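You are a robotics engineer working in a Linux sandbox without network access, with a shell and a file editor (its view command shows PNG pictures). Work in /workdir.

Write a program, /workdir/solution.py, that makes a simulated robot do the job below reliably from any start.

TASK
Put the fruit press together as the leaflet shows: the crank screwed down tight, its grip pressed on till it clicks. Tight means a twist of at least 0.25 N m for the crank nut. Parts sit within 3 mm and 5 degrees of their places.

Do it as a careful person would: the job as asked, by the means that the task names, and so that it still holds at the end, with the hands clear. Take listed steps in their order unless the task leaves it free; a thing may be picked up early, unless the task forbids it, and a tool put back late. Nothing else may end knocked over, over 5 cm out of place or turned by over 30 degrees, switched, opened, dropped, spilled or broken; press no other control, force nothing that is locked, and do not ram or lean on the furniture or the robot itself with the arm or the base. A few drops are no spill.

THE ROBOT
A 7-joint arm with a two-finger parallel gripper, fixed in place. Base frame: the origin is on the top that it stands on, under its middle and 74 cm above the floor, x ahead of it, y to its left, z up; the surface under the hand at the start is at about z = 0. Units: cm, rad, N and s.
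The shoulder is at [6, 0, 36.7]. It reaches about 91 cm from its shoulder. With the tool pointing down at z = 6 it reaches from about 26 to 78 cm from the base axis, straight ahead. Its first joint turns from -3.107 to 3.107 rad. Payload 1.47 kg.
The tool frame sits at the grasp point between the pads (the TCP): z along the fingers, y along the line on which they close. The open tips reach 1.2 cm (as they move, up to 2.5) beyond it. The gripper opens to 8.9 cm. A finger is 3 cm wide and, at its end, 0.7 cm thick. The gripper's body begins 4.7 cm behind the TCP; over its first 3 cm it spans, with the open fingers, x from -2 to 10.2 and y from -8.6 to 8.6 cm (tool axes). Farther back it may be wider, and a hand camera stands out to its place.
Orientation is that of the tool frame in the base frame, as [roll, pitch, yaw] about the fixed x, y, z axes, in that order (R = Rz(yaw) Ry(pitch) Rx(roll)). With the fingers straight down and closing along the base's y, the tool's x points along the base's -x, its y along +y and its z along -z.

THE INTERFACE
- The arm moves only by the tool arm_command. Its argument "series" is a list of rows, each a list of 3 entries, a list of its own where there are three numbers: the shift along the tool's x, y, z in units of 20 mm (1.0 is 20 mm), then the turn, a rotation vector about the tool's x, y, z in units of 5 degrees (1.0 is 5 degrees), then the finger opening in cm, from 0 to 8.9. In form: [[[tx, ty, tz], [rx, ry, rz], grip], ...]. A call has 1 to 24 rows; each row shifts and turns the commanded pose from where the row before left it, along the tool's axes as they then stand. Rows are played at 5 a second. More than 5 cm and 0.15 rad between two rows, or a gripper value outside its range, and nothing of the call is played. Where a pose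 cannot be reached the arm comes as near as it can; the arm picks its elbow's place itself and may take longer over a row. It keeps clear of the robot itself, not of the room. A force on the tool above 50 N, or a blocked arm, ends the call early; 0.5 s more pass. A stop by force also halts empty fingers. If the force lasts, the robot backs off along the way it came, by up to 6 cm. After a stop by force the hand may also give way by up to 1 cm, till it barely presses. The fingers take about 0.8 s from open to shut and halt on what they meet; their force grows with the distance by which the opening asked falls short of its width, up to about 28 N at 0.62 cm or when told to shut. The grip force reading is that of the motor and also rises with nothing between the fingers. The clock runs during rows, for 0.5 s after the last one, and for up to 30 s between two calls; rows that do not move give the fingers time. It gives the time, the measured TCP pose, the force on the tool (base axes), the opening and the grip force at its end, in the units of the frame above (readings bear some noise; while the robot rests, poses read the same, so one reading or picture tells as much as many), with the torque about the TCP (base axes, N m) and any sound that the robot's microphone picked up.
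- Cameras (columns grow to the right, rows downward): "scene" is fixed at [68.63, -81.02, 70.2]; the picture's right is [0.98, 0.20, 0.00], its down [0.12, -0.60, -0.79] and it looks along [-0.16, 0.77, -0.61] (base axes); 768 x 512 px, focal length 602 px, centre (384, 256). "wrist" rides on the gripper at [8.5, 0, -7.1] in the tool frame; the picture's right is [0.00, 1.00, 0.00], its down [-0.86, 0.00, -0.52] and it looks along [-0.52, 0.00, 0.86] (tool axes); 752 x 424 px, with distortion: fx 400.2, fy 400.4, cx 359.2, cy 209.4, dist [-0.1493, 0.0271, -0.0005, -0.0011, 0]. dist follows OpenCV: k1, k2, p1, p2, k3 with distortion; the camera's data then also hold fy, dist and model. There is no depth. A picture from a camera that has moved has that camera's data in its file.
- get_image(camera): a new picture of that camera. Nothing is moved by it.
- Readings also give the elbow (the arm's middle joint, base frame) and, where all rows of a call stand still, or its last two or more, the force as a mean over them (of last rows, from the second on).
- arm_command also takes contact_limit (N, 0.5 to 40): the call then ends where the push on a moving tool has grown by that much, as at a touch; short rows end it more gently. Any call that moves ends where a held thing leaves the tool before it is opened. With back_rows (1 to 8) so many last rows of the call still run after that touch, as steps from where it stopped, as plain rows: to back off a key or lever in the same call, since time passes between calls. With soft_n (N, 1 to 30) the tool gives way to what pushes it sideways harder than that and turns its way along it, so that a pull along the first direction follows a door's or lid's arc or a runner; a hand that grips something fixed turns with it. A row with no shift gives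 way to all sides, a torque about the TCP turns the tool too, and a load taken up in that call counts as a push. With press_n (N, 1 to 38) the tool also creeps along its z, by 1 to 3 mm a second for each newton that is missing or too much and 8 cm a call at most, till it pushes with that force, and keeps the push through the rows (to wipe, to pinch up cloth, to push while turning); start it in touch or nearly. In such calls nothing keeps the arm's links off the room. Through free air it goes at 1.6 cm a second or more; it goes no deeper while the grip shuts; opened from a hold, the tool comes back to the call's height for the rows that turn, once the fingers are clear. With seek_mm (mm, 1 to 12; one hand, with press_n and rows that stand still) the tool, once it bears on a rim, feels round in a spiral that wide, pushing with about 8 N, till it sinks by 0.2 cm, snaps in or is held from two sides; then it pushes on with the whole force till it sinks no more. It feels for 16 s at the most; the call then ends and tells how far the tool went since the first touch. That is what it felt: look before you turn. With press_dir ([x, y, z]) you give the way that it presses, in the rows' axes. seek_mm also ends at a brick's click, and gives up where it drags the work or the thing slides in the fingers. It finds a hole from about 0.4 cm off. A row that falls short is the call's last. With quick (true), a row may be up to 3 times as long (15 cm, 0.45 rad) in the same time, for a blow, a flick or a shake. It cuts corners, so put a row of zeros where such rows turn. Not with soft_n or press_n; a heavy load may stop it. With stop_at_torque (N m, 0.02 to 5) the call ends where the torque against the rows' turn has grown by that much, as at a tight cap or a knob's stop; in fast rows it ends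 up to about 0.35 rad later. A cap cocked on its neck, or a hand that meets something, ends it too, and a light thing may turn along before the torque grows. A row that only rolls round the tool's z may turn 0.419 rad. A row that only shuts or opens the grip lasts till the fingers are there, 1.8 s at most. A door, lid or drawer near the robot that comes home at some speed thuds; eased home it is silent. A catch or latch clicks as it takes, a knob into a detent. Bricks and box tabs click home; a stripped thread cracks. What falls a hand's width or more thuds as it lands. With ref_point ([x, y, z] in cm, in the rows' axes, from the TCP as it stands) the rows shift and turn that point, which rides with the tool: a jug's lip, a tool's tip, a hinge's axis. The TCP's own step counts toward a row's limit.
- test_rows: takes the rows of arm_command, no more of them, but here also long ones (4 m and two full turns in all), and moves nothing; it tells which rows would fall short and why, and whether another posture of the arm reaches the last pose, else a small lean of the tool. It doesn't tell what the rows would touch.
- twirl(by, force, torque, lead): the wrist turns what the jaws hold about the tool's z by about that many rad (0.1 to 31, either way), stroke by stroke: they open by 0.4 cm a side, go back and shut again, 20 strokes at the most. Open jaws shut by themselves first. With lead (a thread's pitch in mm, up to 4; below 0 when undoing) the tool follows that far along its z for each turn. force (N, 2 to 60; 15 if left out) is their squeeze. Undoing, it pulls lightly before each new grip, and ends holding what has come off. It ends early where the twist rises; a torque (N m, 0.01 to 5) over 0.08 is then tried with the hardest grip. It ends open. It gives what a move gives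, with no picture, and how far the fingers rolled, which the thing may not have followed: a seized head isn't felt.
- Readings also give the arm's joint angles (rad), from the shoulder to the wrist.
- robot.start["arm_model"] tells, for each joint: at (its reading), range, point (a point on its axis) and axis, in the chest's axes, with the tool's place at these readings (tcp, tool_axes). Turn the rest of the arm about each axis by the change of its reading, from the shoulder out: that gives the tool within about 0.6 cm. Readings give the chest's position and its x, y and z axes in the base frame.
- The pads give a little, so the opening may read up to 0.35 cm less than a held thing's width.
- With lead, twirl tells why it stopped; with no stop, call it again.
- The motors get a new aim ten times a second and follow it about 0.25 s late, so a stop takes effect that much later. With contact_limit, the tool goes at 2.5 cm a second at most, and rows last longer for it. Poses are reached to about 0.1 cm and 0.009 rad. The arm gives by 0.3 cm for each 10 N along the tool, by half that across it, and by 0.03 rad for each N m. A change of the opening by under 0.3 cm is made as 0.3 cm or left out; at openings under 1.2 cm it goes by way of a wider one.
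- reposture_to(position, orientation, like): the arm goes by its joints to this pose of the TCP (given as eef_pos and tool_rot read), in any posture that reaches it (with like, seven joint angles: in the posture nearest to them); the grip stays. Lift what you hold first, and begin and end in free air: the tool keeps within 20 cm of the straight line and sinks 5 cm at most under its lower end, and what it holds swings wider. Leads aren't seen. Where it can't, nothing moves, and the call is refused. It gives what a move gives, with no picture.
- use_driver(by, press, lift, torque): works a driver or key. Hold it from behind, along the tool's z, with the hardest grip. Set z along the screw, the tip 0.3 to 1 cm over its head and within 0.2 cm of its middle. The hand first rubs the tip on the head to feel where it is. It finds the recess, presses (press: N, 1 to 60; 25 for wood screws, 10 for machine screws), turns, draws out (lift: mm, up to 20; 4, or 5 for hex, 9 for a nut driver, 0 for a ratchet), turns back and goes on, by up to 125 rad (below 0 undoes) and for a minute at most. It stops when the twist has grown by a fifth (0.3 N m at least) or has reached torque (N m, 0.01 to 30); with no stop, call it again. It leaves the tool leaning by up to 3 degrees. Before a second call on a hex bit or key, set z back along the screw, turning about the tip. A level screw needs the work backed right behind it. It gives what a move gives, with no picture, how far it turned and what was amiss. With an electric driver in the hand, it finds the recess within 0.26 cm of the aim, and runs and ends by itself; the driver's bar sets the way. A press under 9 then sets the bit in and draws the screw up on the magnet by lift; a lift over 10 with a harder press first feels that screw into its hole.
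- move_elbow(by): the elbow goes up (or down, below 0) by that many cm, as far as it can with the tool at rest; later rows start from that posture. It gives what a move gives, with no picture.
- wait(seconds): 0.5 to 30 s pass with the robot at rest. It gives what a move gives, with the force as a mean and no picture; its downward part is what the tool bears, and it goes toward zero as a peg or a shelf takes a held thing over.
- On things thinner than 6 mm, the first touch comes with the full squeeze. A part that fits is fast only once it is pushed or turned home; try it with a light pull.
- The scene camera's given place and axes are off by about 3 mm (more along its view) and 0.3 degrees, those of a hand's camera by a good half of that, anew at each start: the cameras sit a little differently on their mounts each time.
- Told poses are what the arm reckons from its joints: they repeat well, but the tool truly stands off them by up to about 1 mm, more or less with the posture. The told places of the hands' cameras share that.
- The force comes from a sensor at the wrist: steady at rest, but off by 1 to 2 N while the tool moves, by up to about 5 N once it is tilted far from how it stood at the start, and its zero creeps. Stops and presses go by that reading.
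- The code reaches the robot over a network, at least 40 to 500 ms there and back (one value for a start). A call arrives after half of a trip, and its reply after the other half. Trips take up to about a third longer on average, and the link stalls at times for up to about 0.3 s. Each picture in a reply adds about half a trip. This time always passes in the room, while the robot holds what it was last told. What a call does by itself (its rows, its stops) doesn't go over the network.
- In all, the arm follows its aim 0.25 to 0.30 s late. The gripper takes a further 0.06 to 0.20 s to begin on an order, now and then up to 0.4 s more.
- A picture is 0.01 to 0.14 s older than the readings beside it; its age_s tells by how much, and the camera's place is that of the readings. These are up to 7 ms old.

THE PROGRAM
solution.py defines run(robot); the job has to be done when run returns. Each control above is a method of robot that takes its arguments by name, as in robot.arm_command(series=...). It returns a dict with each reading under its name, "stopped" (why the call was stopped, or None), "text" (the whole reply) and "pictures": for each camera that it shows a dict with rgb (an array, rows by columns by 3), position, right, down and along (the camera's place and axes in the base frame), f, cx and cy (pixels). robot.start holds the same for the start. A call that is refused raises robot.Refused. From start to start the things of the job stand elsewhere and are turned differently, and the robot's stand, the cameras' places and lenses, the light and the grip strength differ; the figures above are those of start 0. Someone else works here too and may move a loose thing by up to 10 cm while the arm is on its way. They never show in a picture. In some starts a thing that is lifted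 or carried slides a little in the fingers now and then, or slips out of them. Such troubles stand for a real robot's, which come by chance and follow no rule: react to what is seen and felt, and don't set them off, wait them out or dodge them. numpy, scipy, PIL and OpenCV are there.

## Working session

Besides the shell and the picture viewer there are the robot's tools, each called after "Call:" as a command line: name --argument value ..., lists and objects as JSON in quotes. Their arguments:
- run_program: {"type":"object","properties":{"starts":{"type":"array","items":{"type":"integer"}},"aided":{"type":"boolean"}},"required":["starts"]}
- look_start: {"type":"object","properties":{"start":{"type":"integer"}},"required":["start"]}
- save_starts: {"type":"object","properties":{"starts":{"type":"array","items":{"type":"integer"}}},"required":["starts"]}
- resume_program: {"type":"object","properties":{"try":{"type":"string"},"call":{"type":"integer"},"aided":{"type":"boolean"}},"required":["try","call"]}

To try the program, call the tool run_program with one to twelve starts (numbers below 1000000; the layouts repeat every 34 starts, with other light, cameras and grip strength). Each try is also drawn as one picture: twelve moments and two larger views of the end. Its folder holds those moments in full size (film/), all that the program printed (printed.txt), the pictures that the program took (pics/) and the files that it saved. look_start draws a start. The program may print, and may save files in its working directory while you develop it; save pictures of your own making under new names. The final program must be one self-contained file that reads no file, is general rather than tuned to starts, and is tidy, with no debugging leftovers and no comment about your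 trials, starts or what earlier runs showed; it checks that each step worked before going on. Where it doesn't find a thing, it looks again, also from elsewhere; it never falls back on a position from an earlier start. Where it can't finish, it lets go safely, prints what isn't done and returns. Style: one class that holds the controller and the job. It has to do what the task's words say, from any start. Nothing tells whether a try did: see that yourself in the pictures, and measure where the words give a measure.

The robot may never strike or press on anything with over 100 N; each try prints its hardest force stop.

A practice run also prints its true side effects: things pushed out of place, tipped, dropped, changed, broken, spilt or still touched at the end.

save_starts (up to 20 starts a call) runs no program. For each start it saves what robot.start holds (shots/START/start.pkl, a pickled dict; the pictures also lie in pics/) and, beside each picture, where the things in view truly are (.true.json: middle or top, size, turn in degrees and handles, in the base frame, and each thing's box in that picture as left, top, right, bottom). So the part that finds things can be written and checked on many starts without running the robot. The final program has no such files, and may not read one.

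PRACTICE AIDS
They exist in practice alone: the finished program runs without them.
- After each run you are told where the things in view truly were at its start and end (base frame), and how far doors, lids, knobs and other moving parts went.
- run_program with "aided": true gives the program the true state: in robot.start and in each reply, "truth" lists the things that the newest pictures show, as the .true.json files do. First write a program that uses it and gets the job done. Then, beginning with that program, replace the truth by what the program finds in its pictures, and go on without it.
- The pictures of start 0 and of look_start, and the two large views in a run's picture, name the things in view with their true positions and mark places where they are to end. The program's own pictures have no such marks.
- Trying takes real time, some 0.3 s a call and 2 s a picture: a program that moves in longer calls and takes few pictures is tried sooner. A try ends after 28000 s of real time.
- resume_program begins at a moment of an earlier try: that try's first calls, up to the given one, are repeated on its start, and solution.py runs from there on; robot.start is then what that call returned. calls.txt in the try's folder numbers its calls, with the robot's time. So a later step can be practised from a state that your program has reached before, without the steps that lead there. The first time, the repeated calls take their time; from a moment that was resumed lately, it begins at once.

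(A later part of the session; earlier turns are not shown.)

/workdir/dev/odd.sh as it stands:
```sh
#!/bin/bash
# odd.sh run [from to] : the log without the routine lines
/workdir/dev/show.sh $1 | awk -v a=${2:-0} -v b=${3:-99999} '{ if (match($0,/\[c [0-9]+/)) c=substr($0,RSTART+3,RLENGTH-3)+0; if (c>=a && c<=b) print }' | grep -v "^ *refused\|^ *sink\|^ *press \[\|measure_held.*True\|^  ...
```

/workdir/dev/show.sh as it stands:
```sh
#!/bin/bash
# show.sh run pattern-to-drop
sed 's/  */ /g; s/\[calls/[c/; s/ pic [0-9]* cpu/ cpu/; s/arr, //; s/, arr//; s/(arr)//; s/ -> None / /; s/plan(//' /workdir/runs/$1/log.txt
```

```bash
cd /workdir; for s in 9 17; do echo "=== $s"; dev/odd.sh 030_start$s 630 | grep -v "^ *plan_tr" | awk '{k=$1" "$2" "$3; if (k!=p) print; p=k}' | head -64; done
```

```text
=== 9
 plan_slide(washer[-21.46 -14.79 1.24] t31 q0.81) [c 644-643] 
 slide(washer[-21.46 -14.79 1.24] t31 q0.81) -> False [c 644-643] 
 take(grip g15 w2.6 c2.5 tilt 12/12 open 4.8/4.8)) -> True [c 644-657] 
 set_down(0.00) -> True [c 658-668] 
 plan_slide(washer[-18.81 -20.28 0.59] t7 q0.73) [c 681-680] 
 slide(washer[-18.81 -20.28 0.59] t7 q0.73) -> False [c 681-680] 
 plan_slide(washer[-18.85 -20.26 0.46] t2 q0.83) [c 692-691] 
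 slide(washer[-18.85 -20.26 0.46] t2 q0.83) -> False [c 692-691] 
 plan_slide(washer[-18.87 -20.34 0.5 ] t1 q0.82) [c 705-704] 
 slide(washer[-18.87 -20.34 0.5 ] t1 q0.82) -> False [c 705-704] 
 plan_slide(washer[-18.82 -20.28 0.49] t1 q0.83) [c 723-722] 
 slide(washer[-18.82 -20.28 0.49] t1 q0.83) -> False [c 723-722] 
 plan_slide(washer[-18.81 -20.28 0.48] t2 q0.84) [c 733-732] 
 slide(washer[-18.81 -20.28 0.48] t2 q0.84) -> False [c 733-732] 
 plan_slide(washer[-18.86 -20.32 0.52] t1 q0.83) [c 745-744] 
 slide(washer[-18.86 -20.32 0.52] t1 q0.83) -> False [c 745-744] 
 plan_slide(washer[-18.84 -20.27 0.48] t1 q0.82) [c 763-762] 
 slide(washer[-18.84 -20.27 0.48] t1 q0.82) -> False [c 763-762] 
 plan_slide(washer[-18.81 -20.27 0.51] t1 q0.84) [c 774-773] 
 slide(washer[-18.81 -20.27 0.51] t1 q0.84) -> False [c 774-773] 
 plan_slide(washer[-18.88 -20.31 0.52] t1 q0.82) [c 786-785] 
 slide(washer[-18.88 -20.31 0.52] t1 q0.82) -> False [c 786-785] 
 plan_slide(washer[-18.83 -20.28 0.47] t1 q0.83) [c 804-803] 
 slide(washer[-18.83 -20.28 0.47] t1 q0.83) -> False [c 804-803] 
 plan_slide(washer[-18.82 -20.27 0.49] t2 q0.84) [c 815-814] 
 slide(washer[-18.82 -20.27 0.49] t2 q0.84) -> False [c 815-814] 
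 plan_slide(washer[-18.88 -20.31 0.52] t1 q0.84) [c 827-826] 
 slide(washer[-18.88 -20.31 0.52] t1 q0.84) -> False [c 827-826] 
 plan_slide(washer[-18.81 -20.27 0.49] t1 q0.82) [c 846-845] 
 slide(washer[-18.81 -20.27 0.49] t1 q0.82) -> False [c 846-845] 
fit_part(washer, 1.80) -> False [c 633-845] 
=== STEP 8 call 845 clock 1562.4
END 846 1570.7 ['stave', 'stave', 'stave', 'stave', 'stave', 'stave', 'stave', 'stave', 'ring', 'plunger', 'spacer']
=== 17
 call 646 arm_command {} F [ 0. -0.4 -0.2] M [ 0.03 0. -0.01] w 3.17 | None | ["out of reach, approached as far as the arm can: row 4 (row 4: the arm would meet the robot
 call 647 arm_command {} F [ 0. -0.4 -0.7] M [ 0.05 0.01 -0.02] w 3.17 | None | ["out of reach, approached as far as the arm can: row 1 (row 1: the arm would meet the rob
 take(washer g4 w3.4 c2.4 tilt 19/20 open 5.6/5.6)) -> True [c 635-648] 
 call 665 arm_command {'seek_mm': 4, 'press_n': 6} F [ 0.4 -0.5 0.4] M [ 0.05 -0.03 -0.01] w 3.17 | stopped in row 3: it sank and bears again, or is held from two sides |
 seen_in False 1 [-0.35 0.03 -0.19] [ 0.53 0.95 -0.03] q0.77
 call 694 arm_command {} F [ 0.3 0. -0.4] M [-0.01 0.04 0.01] w 0.76 | None | ['heard: thud']
 measure_held() -> False [c 695-695] q0.00 w0.76 moved [0. 0. 0.] [0. 0. 0.]
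 take(nut g37 w1.1 c4.4 tilt 7/90 open 3.2/3.2)) -> False [c 686-695] 
 measure_held() -> False [c 696-696] q0.00 w0.76 moved [0. 0. 0.] [0. 0. 0.]
 call 697 reposture_to {} F [ 0.4 0. -0.2] M [-0.01 0.07 0.01] w 0.0 | the held thing left the tool | []
 posture off 697 [-0.83 0.46 -0.04 1.57 0.22 1.11 1.52] [-1.24 0.85 -0.05 1.21 0.14 1. 2.12]
 TRAVEL FAILED 697 [-1.24 0.85 -0.05 1.21 0.14 1. 2.12] [ 0.97 -0.2 0.02 2.28 0. 1.06 -0.58] the held thing left the tool; the commanded pose i
 lay_down() [c 697-697] 
 search(nut) [c 698-725] 
 plan_slide(nut[ 66.09 -11.07 1.34] t90 q0.70) [c 736-735] 
 slide(nut[ 66.09 -11.07 1.34] t90 q0.70) -> False [c 736-735] 
 plan_slide(nut[ 66.07 -11.07 1.33] t90 q0.70) [c 746-745] 
 slide(nut[ 66.07 -11.07 1.33] t90 q0.70) -> False [c 746-745] 
 plan_slide(nut[ 66.09 -11.05 1.34] t90 q0.70) [c 756-755] 
 slide(nut[ 66.09 -11.05 1.34] t90 q0.70) -> False [c 756-755] 
 plan_slide(nut[ 66.1 -11.06 1.27] t90 q0.70) [c 766-765] 
 slide(nut[ 66.1 -11.06 1.27] t90 q0.70) -> False [c 766-765] 
 plan_slide(nut[ 66.11 -11.07 1.3 ] t90 q0.71) [c 776-775] 
 slide(nut[ 66.11 -11.07 1.3 ] t90 q0.71) -> False [c 776-775] 
 plan_slide(nut[ 66.06 -11.04 1.4 ] t89 q0.68) [c 786-785] 
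 slide(nut[ 66.06 -11.04 1.4 ] t89 q0.68) -> False [c 786-785] 
 plan_slide(nut[ 66.07 -11.06 1.35] t89 q0.71) [c 796-795] 
 slide(nut[ 66.07 -11.06 1.35] t89 q0.71) -> False [c 796-795] 
 plan_slide(nut[ 66.09 -11.08 1.41] t89 q0.68) [c 806-805] 
 slide(nut[ 66.09 -11.08 1.41] t89 q0.68) -> False [c 806-805] 
 plan_slide(nut[ 66.09 -11.07 1.35] t90 q0.70) [c 816-815] 
 slide(nut[ 66.09 -11.07 1.35] t90 q0.70) -> False [c 816-815] 
 plan_slide(nut[ 66.06 -11.07 1.32] t90 q0.68) [c 826-825] 
 slide(nut[ 66.06 -11.07 1.32] t90 q0.68) -> False [c 826-825] 
 plan_slide(nut[ 66.08 -11.06 1.34] t90 q0.72) [c 836-835] 
 slide(nut[ 66.08 -11.06 1.34] t90 q0.72) -> False [c 836-835] 
 plan_slide(nut[ 66.08 -11.05 1.33] t89 q0.70) [c 846-845] 
 slide(nut[ 66.08 -11.05 1.33] t89 q0.70) -> False [c 846-845] 
 plan_slide(nut[ 66.08 -11.04 1.35] t90 q0.72) [c 856-855] 
 slide(nut[ 66.08 -11.04 1.35] t90 q0.72) -> False [c 856-855] 
fit_part(nut, 0.00, ) -> False [c 675-855] 
=== STEP 9 call 855 clock 1502.1
END 856 1509.4 ['stave', 'stave', 'stave', 'stave', 'stave', 'stave', 'stave', 'stave', 'ring', 'plunger', 'spacer', 'washer']
```

```bash
cd /workdir && ls && wc -l src/*.py && cat src/10_geometry.py src/20_arm.py src/30_shapes.py 2>/dev/null | head -700
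```

```text
build.sh
dev
pics
runs
shots
solution.py
src
start0
   119 src/10_geometry.py
   249 src/20_arm.py
    81 src/30_shapes.py
    43 src/33_fixtures.py
   177 src/35_parts.py
   199 src/40_vision.py
   164 src/42_search.py
    86 src/44_board.py
   215 src/60_motion.py
   117 src/62_looking.py
   109 src/63_finding.py
   164 src/64_planning.py
   247 src/66_handling.py
   163 src/70_job.py
   145 src/72_crank.py
    38 src/80_build.py
     3 src/99_run.py
  2319 total
"""Puts the fruit press together: eight staves, ring, plunger, spacer, washer, crank nut and grip.

Every part is found by fitting its shape to pictures, is measured again in the fingers, is put on under
force control and is then looked at in its place. Lengths are in cm, poses are 4 x 4 matrices.
"""
from types import SimpleNamespace as Record

import cv2
import numpy as np
from scipy.optimize import least_squares
from scipy.spatial import ConvexHull
from scipy.spatial.transform import Rotation

# ---------------------------------------------------------------------------------------------- geometry

X, Y, Z = np.eye(3)
DEG = np.pi / 180


def norm(v):
    return np.sqrt((v * v).sum(-1))


def unit(v):
    v = np.asarray(v, float)
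    return v / (norm(v)[..., None] + 1e-12)


def spin(angle, axis):
    """Rotations by an angle, or an array of angles, about the axis with the given index."""
    angle = np.asarray(angle, float)
    i, j = (axis + 1) % 3, (axis + 2) % 3
    rot = np.zeros(angle.shape + (3, 3))
    rot[..., axis, axis] = 1
    rot[..., i, i] = rot[..., j, j] = np.cos(angle)
    rot[..., j, i] = np.sin(angle)
    rot[..., i, j] = -np.sin(angle)
    return rot


def from_vector(vector):
    return Rotation.from_rotvec(vector).as_matrix()


def to_vector(rot):
    return Rotation.from_matrix(rot).as_rotvec()


def swing(a, b):
    """The least rotation that takes direction a to direction b."""
    axis = np.cross(a, b)
    return from_vector(unit(axis) * np.arctan2(norm(axis), np.dot(a, b)))


def pose(place=(0, 0, 0), rot=np.eye(3)):
    place, rot = np.asarray(place, float), np.asarray(rot, float)
    out = np.zeros(np.broadcast_shapes(place.shape[:-1], rot.shape[:-2]) + (4, 4))
    out[..., :3, :3], out[..., :3, 3], out[..., 3, 3] = rot, place, 1
    return out


def turned(angle, axis=2):
    return pose(rot=spin(angle, axis))


def inverse(frame):
    rot = np.swapaxes(frame[..., :3, :3], -1, -2)
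    return pose(-(rot @ frame[..., :3, 3:])[..., 0], rot)


def apply(frame, points):
    """Points (n, 3) as seen from outside a frame, or from outside each frame of a stack."""
    return points @ np.swapaxes(frame[..., :3, :3], -1, -2) + frame[..., None, :3, 3]


def shifted(frame, shift):
    out = np.array(frame)
    out[..., :3, 3] += shift
    return out


def nudged(frame, step):
    """A frame shifted by step[:3] and turned about its origin by step[3:], both in the outer axes."""
    return pose(frame[..., :3, 3] + step[..., :3], from_vector(step[..., 3:]) @ frame[..., :3, :3])


def difference(frame, origin):
    """The step that nudges origin to frame."""
    return np.concatenate([frame[:3, 3] - origin[:3, 3], to_vector(frame[:3, :3] @ origin[:3, :3].T)])


def between(start, goal, step, turn):
    """Evenly spaced frames from after the start up to the goal."""
    way = difference(goal, start)
    count = int(max(norm(way[:3]) / step, norm(way[3:]) / turn)) + 1
    return [nudged(start, way * (k + 1) / count) for k in range(count)]


def angle_between(a, b):
    return float(np.arccos(np.clip(np.dot(unit(a), unit(b)), -1, 1)))


def ramp(values, zero, one):
    return np.clip((values - zero) / (one - zero), 0, 1)


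def heading(angle):
    angle = np.asarray(angle, float)
    return np.stack([np.cos(angle), np.sin(angle), 0 * angle], -1)


def grid(*axes):
    return np.stack(np.meshgrid(*axes, indexing="ij"), -1).reshape(-1, len(axes)).astype(float)


def spaced(low, high, gap):
    return np.linspace(low, high, max(2, int(np.ceil((high - low) / gap - 1e-9)) + 1))


# ------------------------------------------------------------------------------------------- arm and hand

SHOULDER = np.array([6.0, 0.0, 36.7])
UPPER_ARM = np.array([5.25, 0.0, 29.3])
FOREARM = np.array([-7.75, 0.0, 34.25])
WRIST = np.array([-7.6, 0.0, 9.7])
HAND_LENGTH = 14.98
JOINT_LOW = np.array([-3.054, -2.024, -3.054, -0.052, -3.054, -1.658, -3.054])
JOINT_HIGH = np.array([3.054, 2.059, 3.054, 3.159, 3.054, 3.106, 3.054])
JOINT_AXES = (2, 1, 2, 1, 2, 1, 2)
WIDE_OPEN = 8.9

# Balls that cover the links: the joint that carries each, its centre from that joint, and its radius.
LINK_BALLS = [(2, (0, 0, 12), 7.0), (2, (0, 0, 20), 6.5), (2, (5.25, 0, 29.3), 8.0),
              (3, (-7.75, 0, 4), 6.5), (3, (-7.75, 0, 12), 5.5), (3, (-7.75, 0, 19), 5.0),
              (4, (0, 0, -10), 5.0), (4, (0, -3, -5), 4.8), (4, (0, -3.5, 0), 4.8), (4, (0, 1, 0), 4.8),
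              (5, (-4, 0, 0), 4.8), (5, (-7.6, 0, -2.5), 4.8), (5, (-7.6, 0, 2.5), 4.6), (5, (-7.6, 0, 7), 4.6)]
LINK_RADII = np.array([ball[2] for ball in LINK_BALLS])


def joint_frames(joints):
    """The axes of each link, the point on each joint's axis and the tool's pose, for one posture or many."""
    joints = np.asarray(joints, float)
    rots = [spin(joints[..., 0], 2)]
    for k in range(1, 7):
        rots.append(rots[-1] @ spin(joints[..., k], JOINT_AXES[k]))
    shoulder = SHOULDER + 0 * joints[..., :3]
    elbow = shoulder + rots[2] @ UPPER_ARM
    wrist = elbow + rots[3] @ FOREARM
    flange = wrist + rots[5] @ WRIST
    tool = pose(flange + rots[6][..., 2] * HAND_LENGTH, rots[6] * [-1, -1, 1])
    return rots, [shoulder, shoulder, shoulder, elbow, wrist, wrist, flange], tool


def tool_pose(joints):
    return joint_frames(joints)[2]


def link_balls(joints):
    rots, places, _ = joint_frames(joints)
    return np.stack([places[k] + rots[k] @ np.array(centre, float) for k, centre, _ in LINK_BALLS], -2)


def joint_room(joints):
    return np.minimum(joints - JOINT_LOW, JOINT_HIGH - joints).min(-1)


def postures(tool, count=90):
    """All postures that reach a tool pose, for evenly spaced angles of the last joint."""
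    last = np.linspace(JOINT_LOW[6], JOINT_HIGH[6], count)
    hand = tool[:3, :3] @ spin(-last - np.pi, 2)
    reach = tool[:3, 3] - tool[:3, 2] * HAND_LENGTH - hand @ WRIST - SHOULDER
    upper, fore = norm(UPPER_ARM), norm(FOREARM)
    cosine = (norm(reach) ** 2 - upper ** 2 - fore ** 2) / (2 * upper * fore)
    keep = np.abs(cosine) < 0.9995
    last, hand, line = last[keep], hand[keep], unit(reach[keep])
    bend = np.arccos(cosine[keep]) + np.arctan2(UPPER_ARM[0], UPPER_ARM[2]) - np.arctan2(FOREARM[0], FOREARM[2])
    elbow = spin(bend, 1)
    chord = unit(UPPER_ARM + elbow @ FOREARM)
    local = np.stack([np.cross(Y, chord), Y + 0 * chord, chord], 1)
    slant = (local @ elbow[:, :, 2:])[..., 0]
    along = (hand[:, :, 1] * line).sum(1)
    across = hand[:, :, 1] - line * along[:, None]
    swivel = -slant[:, 2] * along / (slant[:, 0] * norm(across) + 1e-12)
    out = []
    for side in (1, -1):
        sine = side * np.sqrt(np.clip(1 - swivel ** 2, 0, 1))
        x = unit(across) * swivel[:, None] + np.cross(line, unit(across)) * sine[:, None]
        arm = np.stack([x, np.cross(line, x), line], 2) @ local
        rest = np.swapaxes(arm @ elbow, 1, 2) @ hand
        roll, pitch = np.arctan2(-rest[:, 0, 1], rest[:, 1, 1]), np.arctan2(-rest[:, 2, 0], rest[:, 2, 2])
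        pitch = np.where(pitch < -2.4, pitch + 2 * np.pi, pitch)
        for s in (1, -1):
            out.append(np.stack([np.arctan2(s * arm[:, 1, 2], s * arm[:, 0, 2]),
                                 s * np.arccos(np.clip(arm[:, 2, 2], -1, 1)),
                                 np.arctan2(s * arm[:, 2, 1], -s * arm[:, 2, 0]),
                                 bend, roll, pitch, last], 1)[np.abs(swivel) < 1])
    out = np.concatenate(out)
    return out[joint_room(out) > 0.1]


def unhandiness(tools):
    """A guess at how hard tool poses are for the arm: it likes the fingers down, or outward when far."""
    outward = (tools[..., :3, 3] - SHOULDER) * [1, 1, 0]
    lean = np.interp(norm(outward), (10, 25, 55, 80), (-0.3, 0, 0.1, 0.9))
    easiest = unit(outward) * np.sin(lean)[..., None] - Z * np.cos(lean)[..., None]
    inward = np.maximum(-(tools[..., :3, 2] * unit(outward)).sum(-1), 0)
    return (3 * (1 - (tools[..., :3, 2] * easiest).sum(-1)) + inward * ramp(norm(outward), 30, 60)
            + 0.3 * np.maximum(-(tools[..., :3, 0] * unit(outward)).sum(-1), 0) ** 2)


def follow(joints, goal):
    """The postures by which the arm takes the tool straight to a pose, or None if it can't."""
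    start = tool_pose(joints)
    way = difference(goal, start)
    count = int(max(norm(way[:3]) / 2, norm(way[3:]) / 0.12)) + 1
    path = [np.array(joints, float)]
    for share in np.arange(1, count + 1) / count:
        aim, joints = nudged(start, way * share), path[-1]
        for _ in range(12):
            rots, places, tool = joint_frames(joints)
            error = difference(aim, tool) * [1, 1, 1, 20, 20, 20]
            if norm(error) < 0.03:
                break
            axes = np.array([rot[:, k] for rot, k in zip(rots, JOINT_AXES)])
            jacobian = np.hstack([np.cross(axes, tool[:3, 3] - places), 20 * axes]).T
            joints = joints + jacobian.T @ np.linalg.solve(jacobian @ jacobian.T + 0.05 * np.eye(6), error)
        else:
            return None
        if joint_room(joints) < 0.03 or np.abs(joints - path[-1]).max() > 0.6:
            return None
        path.append(joints)


def awkwardness(joints):
    """A cost that favours a high elbow, an untwisted arm and joints far from their ends."""
    elbow = joint_frames(joints)[1][3]
    room = np.minimum(joints - JOINT_LOW, JOINT_HIGH - joints)
    return (0.4 * joints[..., 2] ** 2 + 0.12 * joints[..., 4] ** 2 + 0.03 * (66 - elbow[..., 2])
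            + 8 * (np.maximum(0.55 - room, 0) ** 2).sum(-1) + 6 * np.maximum(0.75 - joints[..., 3], 0)
            + np.maximum(np.abs(joints[..., 0]) - 1.7, 0))


def tip_reach(opening):
    """How far the fingertips stand beyond the tool's centre; they swing on links."""
    return np.sqrt(5.5 ** 2 - (opening / 2 - 0.9) ** 2) - 3.0


def balls(centres, radius):
    return np.column_stack([centres, np.broadcast_to(radius, len(centres))])


def both_sides(cloud):
    return np.vstack([cloud, cloud * np.array([1, -1, 1, 1])[:cloud.shape[1]]])


def finger_balls(opening, gap=0.5):
    half, tip = opening / 2, tip_reach(opening)
    pad = grid(spaced(-1.4, 1.4, gap), [half + 0.1, half + 0.58], spaced(tip - 3.9, tip - 0.1, gap))
    back = grid(spaced(-0.8, 0.8, gap), [half + 1.2], spaced(tip - 3.9, tip - 1.0, gap))
    return both_sides(balls(np.vstack([pad, back]), 0.1))


def body_balls(opening, gap=1.2):
    """Balls over the finger links, the gripper's body and the camera."""
    joint = np.array([0, opening / 2 + 1.15, tip_reach(opening) - 4.55])
    knuckle = [0, np.interp(opening, (0, 3.3, 6, 8.9), (4.5, 6.1, 7.3, 8.1)),
               np.interp(opening, (0, 3.3, 6, 8.9), (-4.4, -5.0, -5.8, -7.0))]
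    outer = np.vstack([np.linspace(joint, joint + [0, 1.6, -1.75], 4), np.linspace(joint + [0, 1.6, -1.75], knuckle, 4),
                       np.linspace(knuckle, [0, 4, -8.5], 4)])
    inner = np.vstack([np.linspace(joint, [0, 2, -7], 5)[:3] + side * X for side in (-0.7, 0.7)])
    shell = grid(spaced(-1, 1, gap / 2), spaced(-1, 1, gap / 4), spaced(-15, -5.6, gap))
    shell = shell[(np.abs(shell[:, :2]).max(1) > 0.99) | (shell[:, 2] > -5.7)]
    shell[:, 0] *= np.interp(shell[:, 2], (-15, -5.6), (2.8, 1.8))
    shell[:, 1] *= 4.0
    return np.vstack([both_sides(balls(np.vstack([outer, inner]), 0.75)), balls(shell, 0.9),
                      balls(grid([-4.8], [-0.9, 0.9], [-11.2, -10, -8.9]), 1.0),
                      balls(np.array([[9.3, -0.5, -8.4], [9.3, 0.5, -8.4]]), 1.8),
                      balls(np.linspace([4, 0, -11.8], [7.6, 0, -9.4], 4), 1.0), balls(grid([0], [-4.8, 4.8], [-16.4]), 1.3)])


def hand_balls(opening):
    return np.vstack([finger_balls(opening), body_balls(opening)])


def rough_hand_balls(opening):
    """A few large balls around the whole hand, for moves through free air."""
    half, tip = opening / 2, tip_reach(opening)
    fingers = balls(grid([-0.8, 0.8], [half + 0.5], tip - np.array([0.7, 2.3, 4.0])), 1.1)
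    links = np.array([[0, half + 2.6, tip - 6.2, 1.5], [0, np.interp(opening, (0, 8.9), (4.3, 7.6)), tip - 7.7, 1.7]])
    body = balls(grid([0], [2.6], [-7.6, -10.5, -14]), np.array([3.4, 3.7, 4.0]))
    return np.vstack([both_sides(np.vstack([fingers, links, body])),
                      [[-4, 0, -10, 2.8], [9.3, 0, -8.4, 2.2], [5.5, 0, -10.8, 2.0]]])


def finger_solids(opening):
    """Convex solids over the fingers and their links, for what they hide from the hand's camera."""
    half, tip = opening / 2, tip_reach(opening)
    pad = np.vstack([grid((-1.55, 1.55), (half, half + 0.8), (tip - 4.1, tip + 0.03)),
                     grid((-1, 1), [half + 1.45], (tip - 4.1, tip - 0.8))])
    link = grid((-1.5, 1.5), (half + 0.2, half + 3.5), (tip - 7.5, tip - 3.8))
    return [solid(corners * [1, side, 1]) for corners in (pad, link) for side in (1, -1)]


def block(xs, ys, zs):
    """An obstacle that is a box."""
    low, high = np.array([xs, ys, zs], float).T
    return Record(frame=pose((low + high) / 2), size=(high - low) / 2, bore=None)


def drum(radius, zs, bore=0.0, centre=(0, 0)):
    """An obstacle that is an upright cylinder or tube."""
    return Record(frame=pose((*centre, (zs[0] + zs[1]) / 2)), size=np.array([radius, radius, (zs[1] - zs[0]) / 2]),
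                  bore=bore)


def placed(obstacles, frame):
    return [Record(frame=frame @ o.frame, size=o.size, bore=o.bore) for o in obstacles]


def swollen(obstacles, margin):
    return [Record(frame=o.frame, size=o.size + margin, bore=o.bore and o.bore - margin) for o in obstacles]


def distances(points, obstacles, far=6.0):
    """The distance from each point to the nearest obstacle, up to far; it is below zero inside one."""
    flat = points.reshape(-1, 3)
    out = np.full(len(flat), far)
    low, high = flat.min(0) - far, flat.max(0) + far
    for o in obstacles:
        centre, extent = o.frame[:3, 3], np.abs(o.frame[:3, :3]) @ o.size
        if (centre - extent > high).any() or (centre + extent < low).any():
            continue
        x, y, z = np.abs(o.frame[:3, :3].T @ (flat - centre).T)
        if o.bore is None:
            a, b = x - o.size[0], y - o.size[1]
        else:
            radius = np.hypot(x, y)
            a, b = radius - o.size[0], (o.bore or -far) - radius
        c = z - o.size[2]
        outside = np.sqrt(np.maximum(a, 0) ** 2 + np.maximum(b, 0) ** 2 + np.maximum(c, 0) ** 2)
        out = np.minimum(out, outside + np.minimum(np.maximum(np.maximum(a, b), c), 0))
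    return out.reshape(points.shape[:-1])


def clearance(cloud, frames, obstacles, far=6.0):
    """The least gap between a cloud of balls, carried by each of the frames, and the obstacles."""
    return (distances(apply(frames, cloud[:, :3]), obstacles, far + cloud[:, 3].max()) - cloud[:, 3]).min(-1)


TABLE = [block((-200, 200), (-200, 200), (-50, 0))]
STAND = [block((-15, 13.4), (-13.4, 22), (6.8, 10)), drum(12.0, (0, 7)), drum(3.2, (10, 120), centre=(-11.5, 17)),
         drum(6.4, (10, 12), centre=SHOULDER[:2]), drum(5.4, (10, 42), centre=SHOULDER[:2])]


def arm_clearance(joints, cloud, obstacles):
    """The least gap between the arm and the obstacles, or between the arm and itself or its hand."""
    centres, tool = link_balls(joints), tool_pose(joints)
    outside = (distances(centres[..., 1:, :], obstacles, 14.0) - LINK_RADII[1:]).min(-1)
    hand = apply(tool, cloud[:, :3])
    ends = np.concatenate([hand, centres[..., 7:, :]], -2)
    upper = norm(ends[..., None, :] - centres[..., None, :2, :]) - LINK_RADII[:2]
    upper = (upper.min(-1) - np.concatenate([cloud[:, 3], LINK_RADII[7:]])).min(-1)
    top = (norm(ends - SHOULDER) - 8.0 - np.concatenate([cloud[:, 3], LINK_RADII[7:]])).min(-1)
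    fore = ((norm(hand[..., None, :] - centres[..., None, 2:7, :]) - LINK_RADII[2:7]).min(-1) - cloud[:, 3]).min(-1)
    return np.minimum(np.minimum(outside, top), np.minimum(upper, fore + 1.0))


# ------------------------------------------------------------------------------------------------ shapes


def lathe(profile, sides=40, centre=(0, 0, 0)):
    """Corners of a convex solid of revolution with the given (radius, height) profile."""
    ring = heading(np.arange(sides) * 2 * np.pi / sides)
    return np.concatenate([ring * r + Z * z for r, z in profile]) + centre


def bevelled_disc(radius, height, bevel):
    return lathe([(radius - bevel, 0), (radius, bevel), (radius, height - bevel), (radius - bevel, height)])


def bevelled_box(sides, bevel):
    return np.vstack([grid(*(np.array(sides) + np.outer(inward, (bevel, -bevel)))) for inward in 1 - np.eye(3)])


def solid(corners):
    """A convex solid: its corners, its planes and its edges (ends, both normals, whether it is a crease)."""
    hull = ConvexHull(corners)
    edges = []
    for i, (face, neighbours) in enumerate(zip(hull.simplices, hull.neighbors)):
        for k, j in enumerate(neighbours):
            n1, n2 = hull.equations[i, :3], hull.equations[j, :3]
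            if j > i and n1 @ n2 < 1 - 1e-7:
                a, b = corners[np.delete(face, k)]
                edges.append((a, b, n1, n2, n1 @ n2 < 0.8))
    centre = (corners.min(0) + corners.max(0)) / 2
    return Record(corners=corners, planes=np.unique(hull.equations.round(6), axis=0), edges=edges,
                  centre=centre, radius=norm(corners - centre).max())


def outline(corners, normal):
    """Edges of a closed line on a face; they are seen whenever that face is."""
    return [(a, b, normal, normal, True) for a, b in zip(corners, np.roll(corners, -1, 0))]


def circle(radius, height, normal=Z, sides=24):
    return outline(lathe([(radius, height)], sides), normal)


def rectangle(frame, length, width, normal=Z):
    corners = np.array([[-1, -1, 0], [1, -1, 0], [1, 1, 0], [-1, 1, 0]]) * [length / 2, width / 2, 0]
    return outline(apply(frame, corners), normal)


def shape(bodies, lines=(), gap=0.3):
    """Sample points on the edges of a union of convex solids, and on further lines."""
    solids = [solid(corners) for corners in bodies]
    rows = []
    for owner, edges in [(s, s.edges) for s in solids] + [(None, lines)]:
        others = [s for s in solids if owner is not None and s is not owner]
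        for a, b, n1, n2, crease in edges:
            count = max(1, int(round(norm(b - a) / gap)))
            for point in a + (b - a) * (np.arange(count)[:, None] + 0.5) / count:
                if all((s.planes[:, :3] @ point + s.planes[:, 3]).max() > 0.02 for s in others):
                    rows.append(np.concatenate([point, unit(b - a), n1, n2, [crease, norm(b - a) / count]]))
    rows = np.array(rows)
    return Record(solids=solids, points=rows[:, :3], tangents=rows[:, 3:6], n1=rows[:, 6:9], n2=rows[:, 9:12],
                  crease=rows[:, 12] > 0, length=rows[:, 13])


def joined(pieces):
    """One shape from several; each comes with the solids that hide things and with its frame."""
    turn = {name: np.vstack([getattr(model, name) @ frame[:3, :3].T for model, _, frame in pieces])
            for name in ("tangents", "n1", "n2")}
    keep = {name: np.concatenate([getattr(model, name) for model, _, _ in pieces]) for name in ("crease", "length")}
    return Record(points=np.vstack([apply(frame, model.points) for model, _, frame in pieces]), **turn, **keep,
                  solids=[solid(apply(frame, body.corners)) for _, solids, frame in pieces for body in solids])


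def spread_out(points, count):
    """The indices of some points that lie as far from each other as they can."""
    chosen, gaps = [], norm(points - points.mean(0))
    for k in range(min(count, len(points))):
        chosen.append(gaps.argmax())
        reach = norm(points - points[chosen[-1]])
        gaps = np.minimum(gaps, reach) if k else reach
    return np.array(chosen)
```

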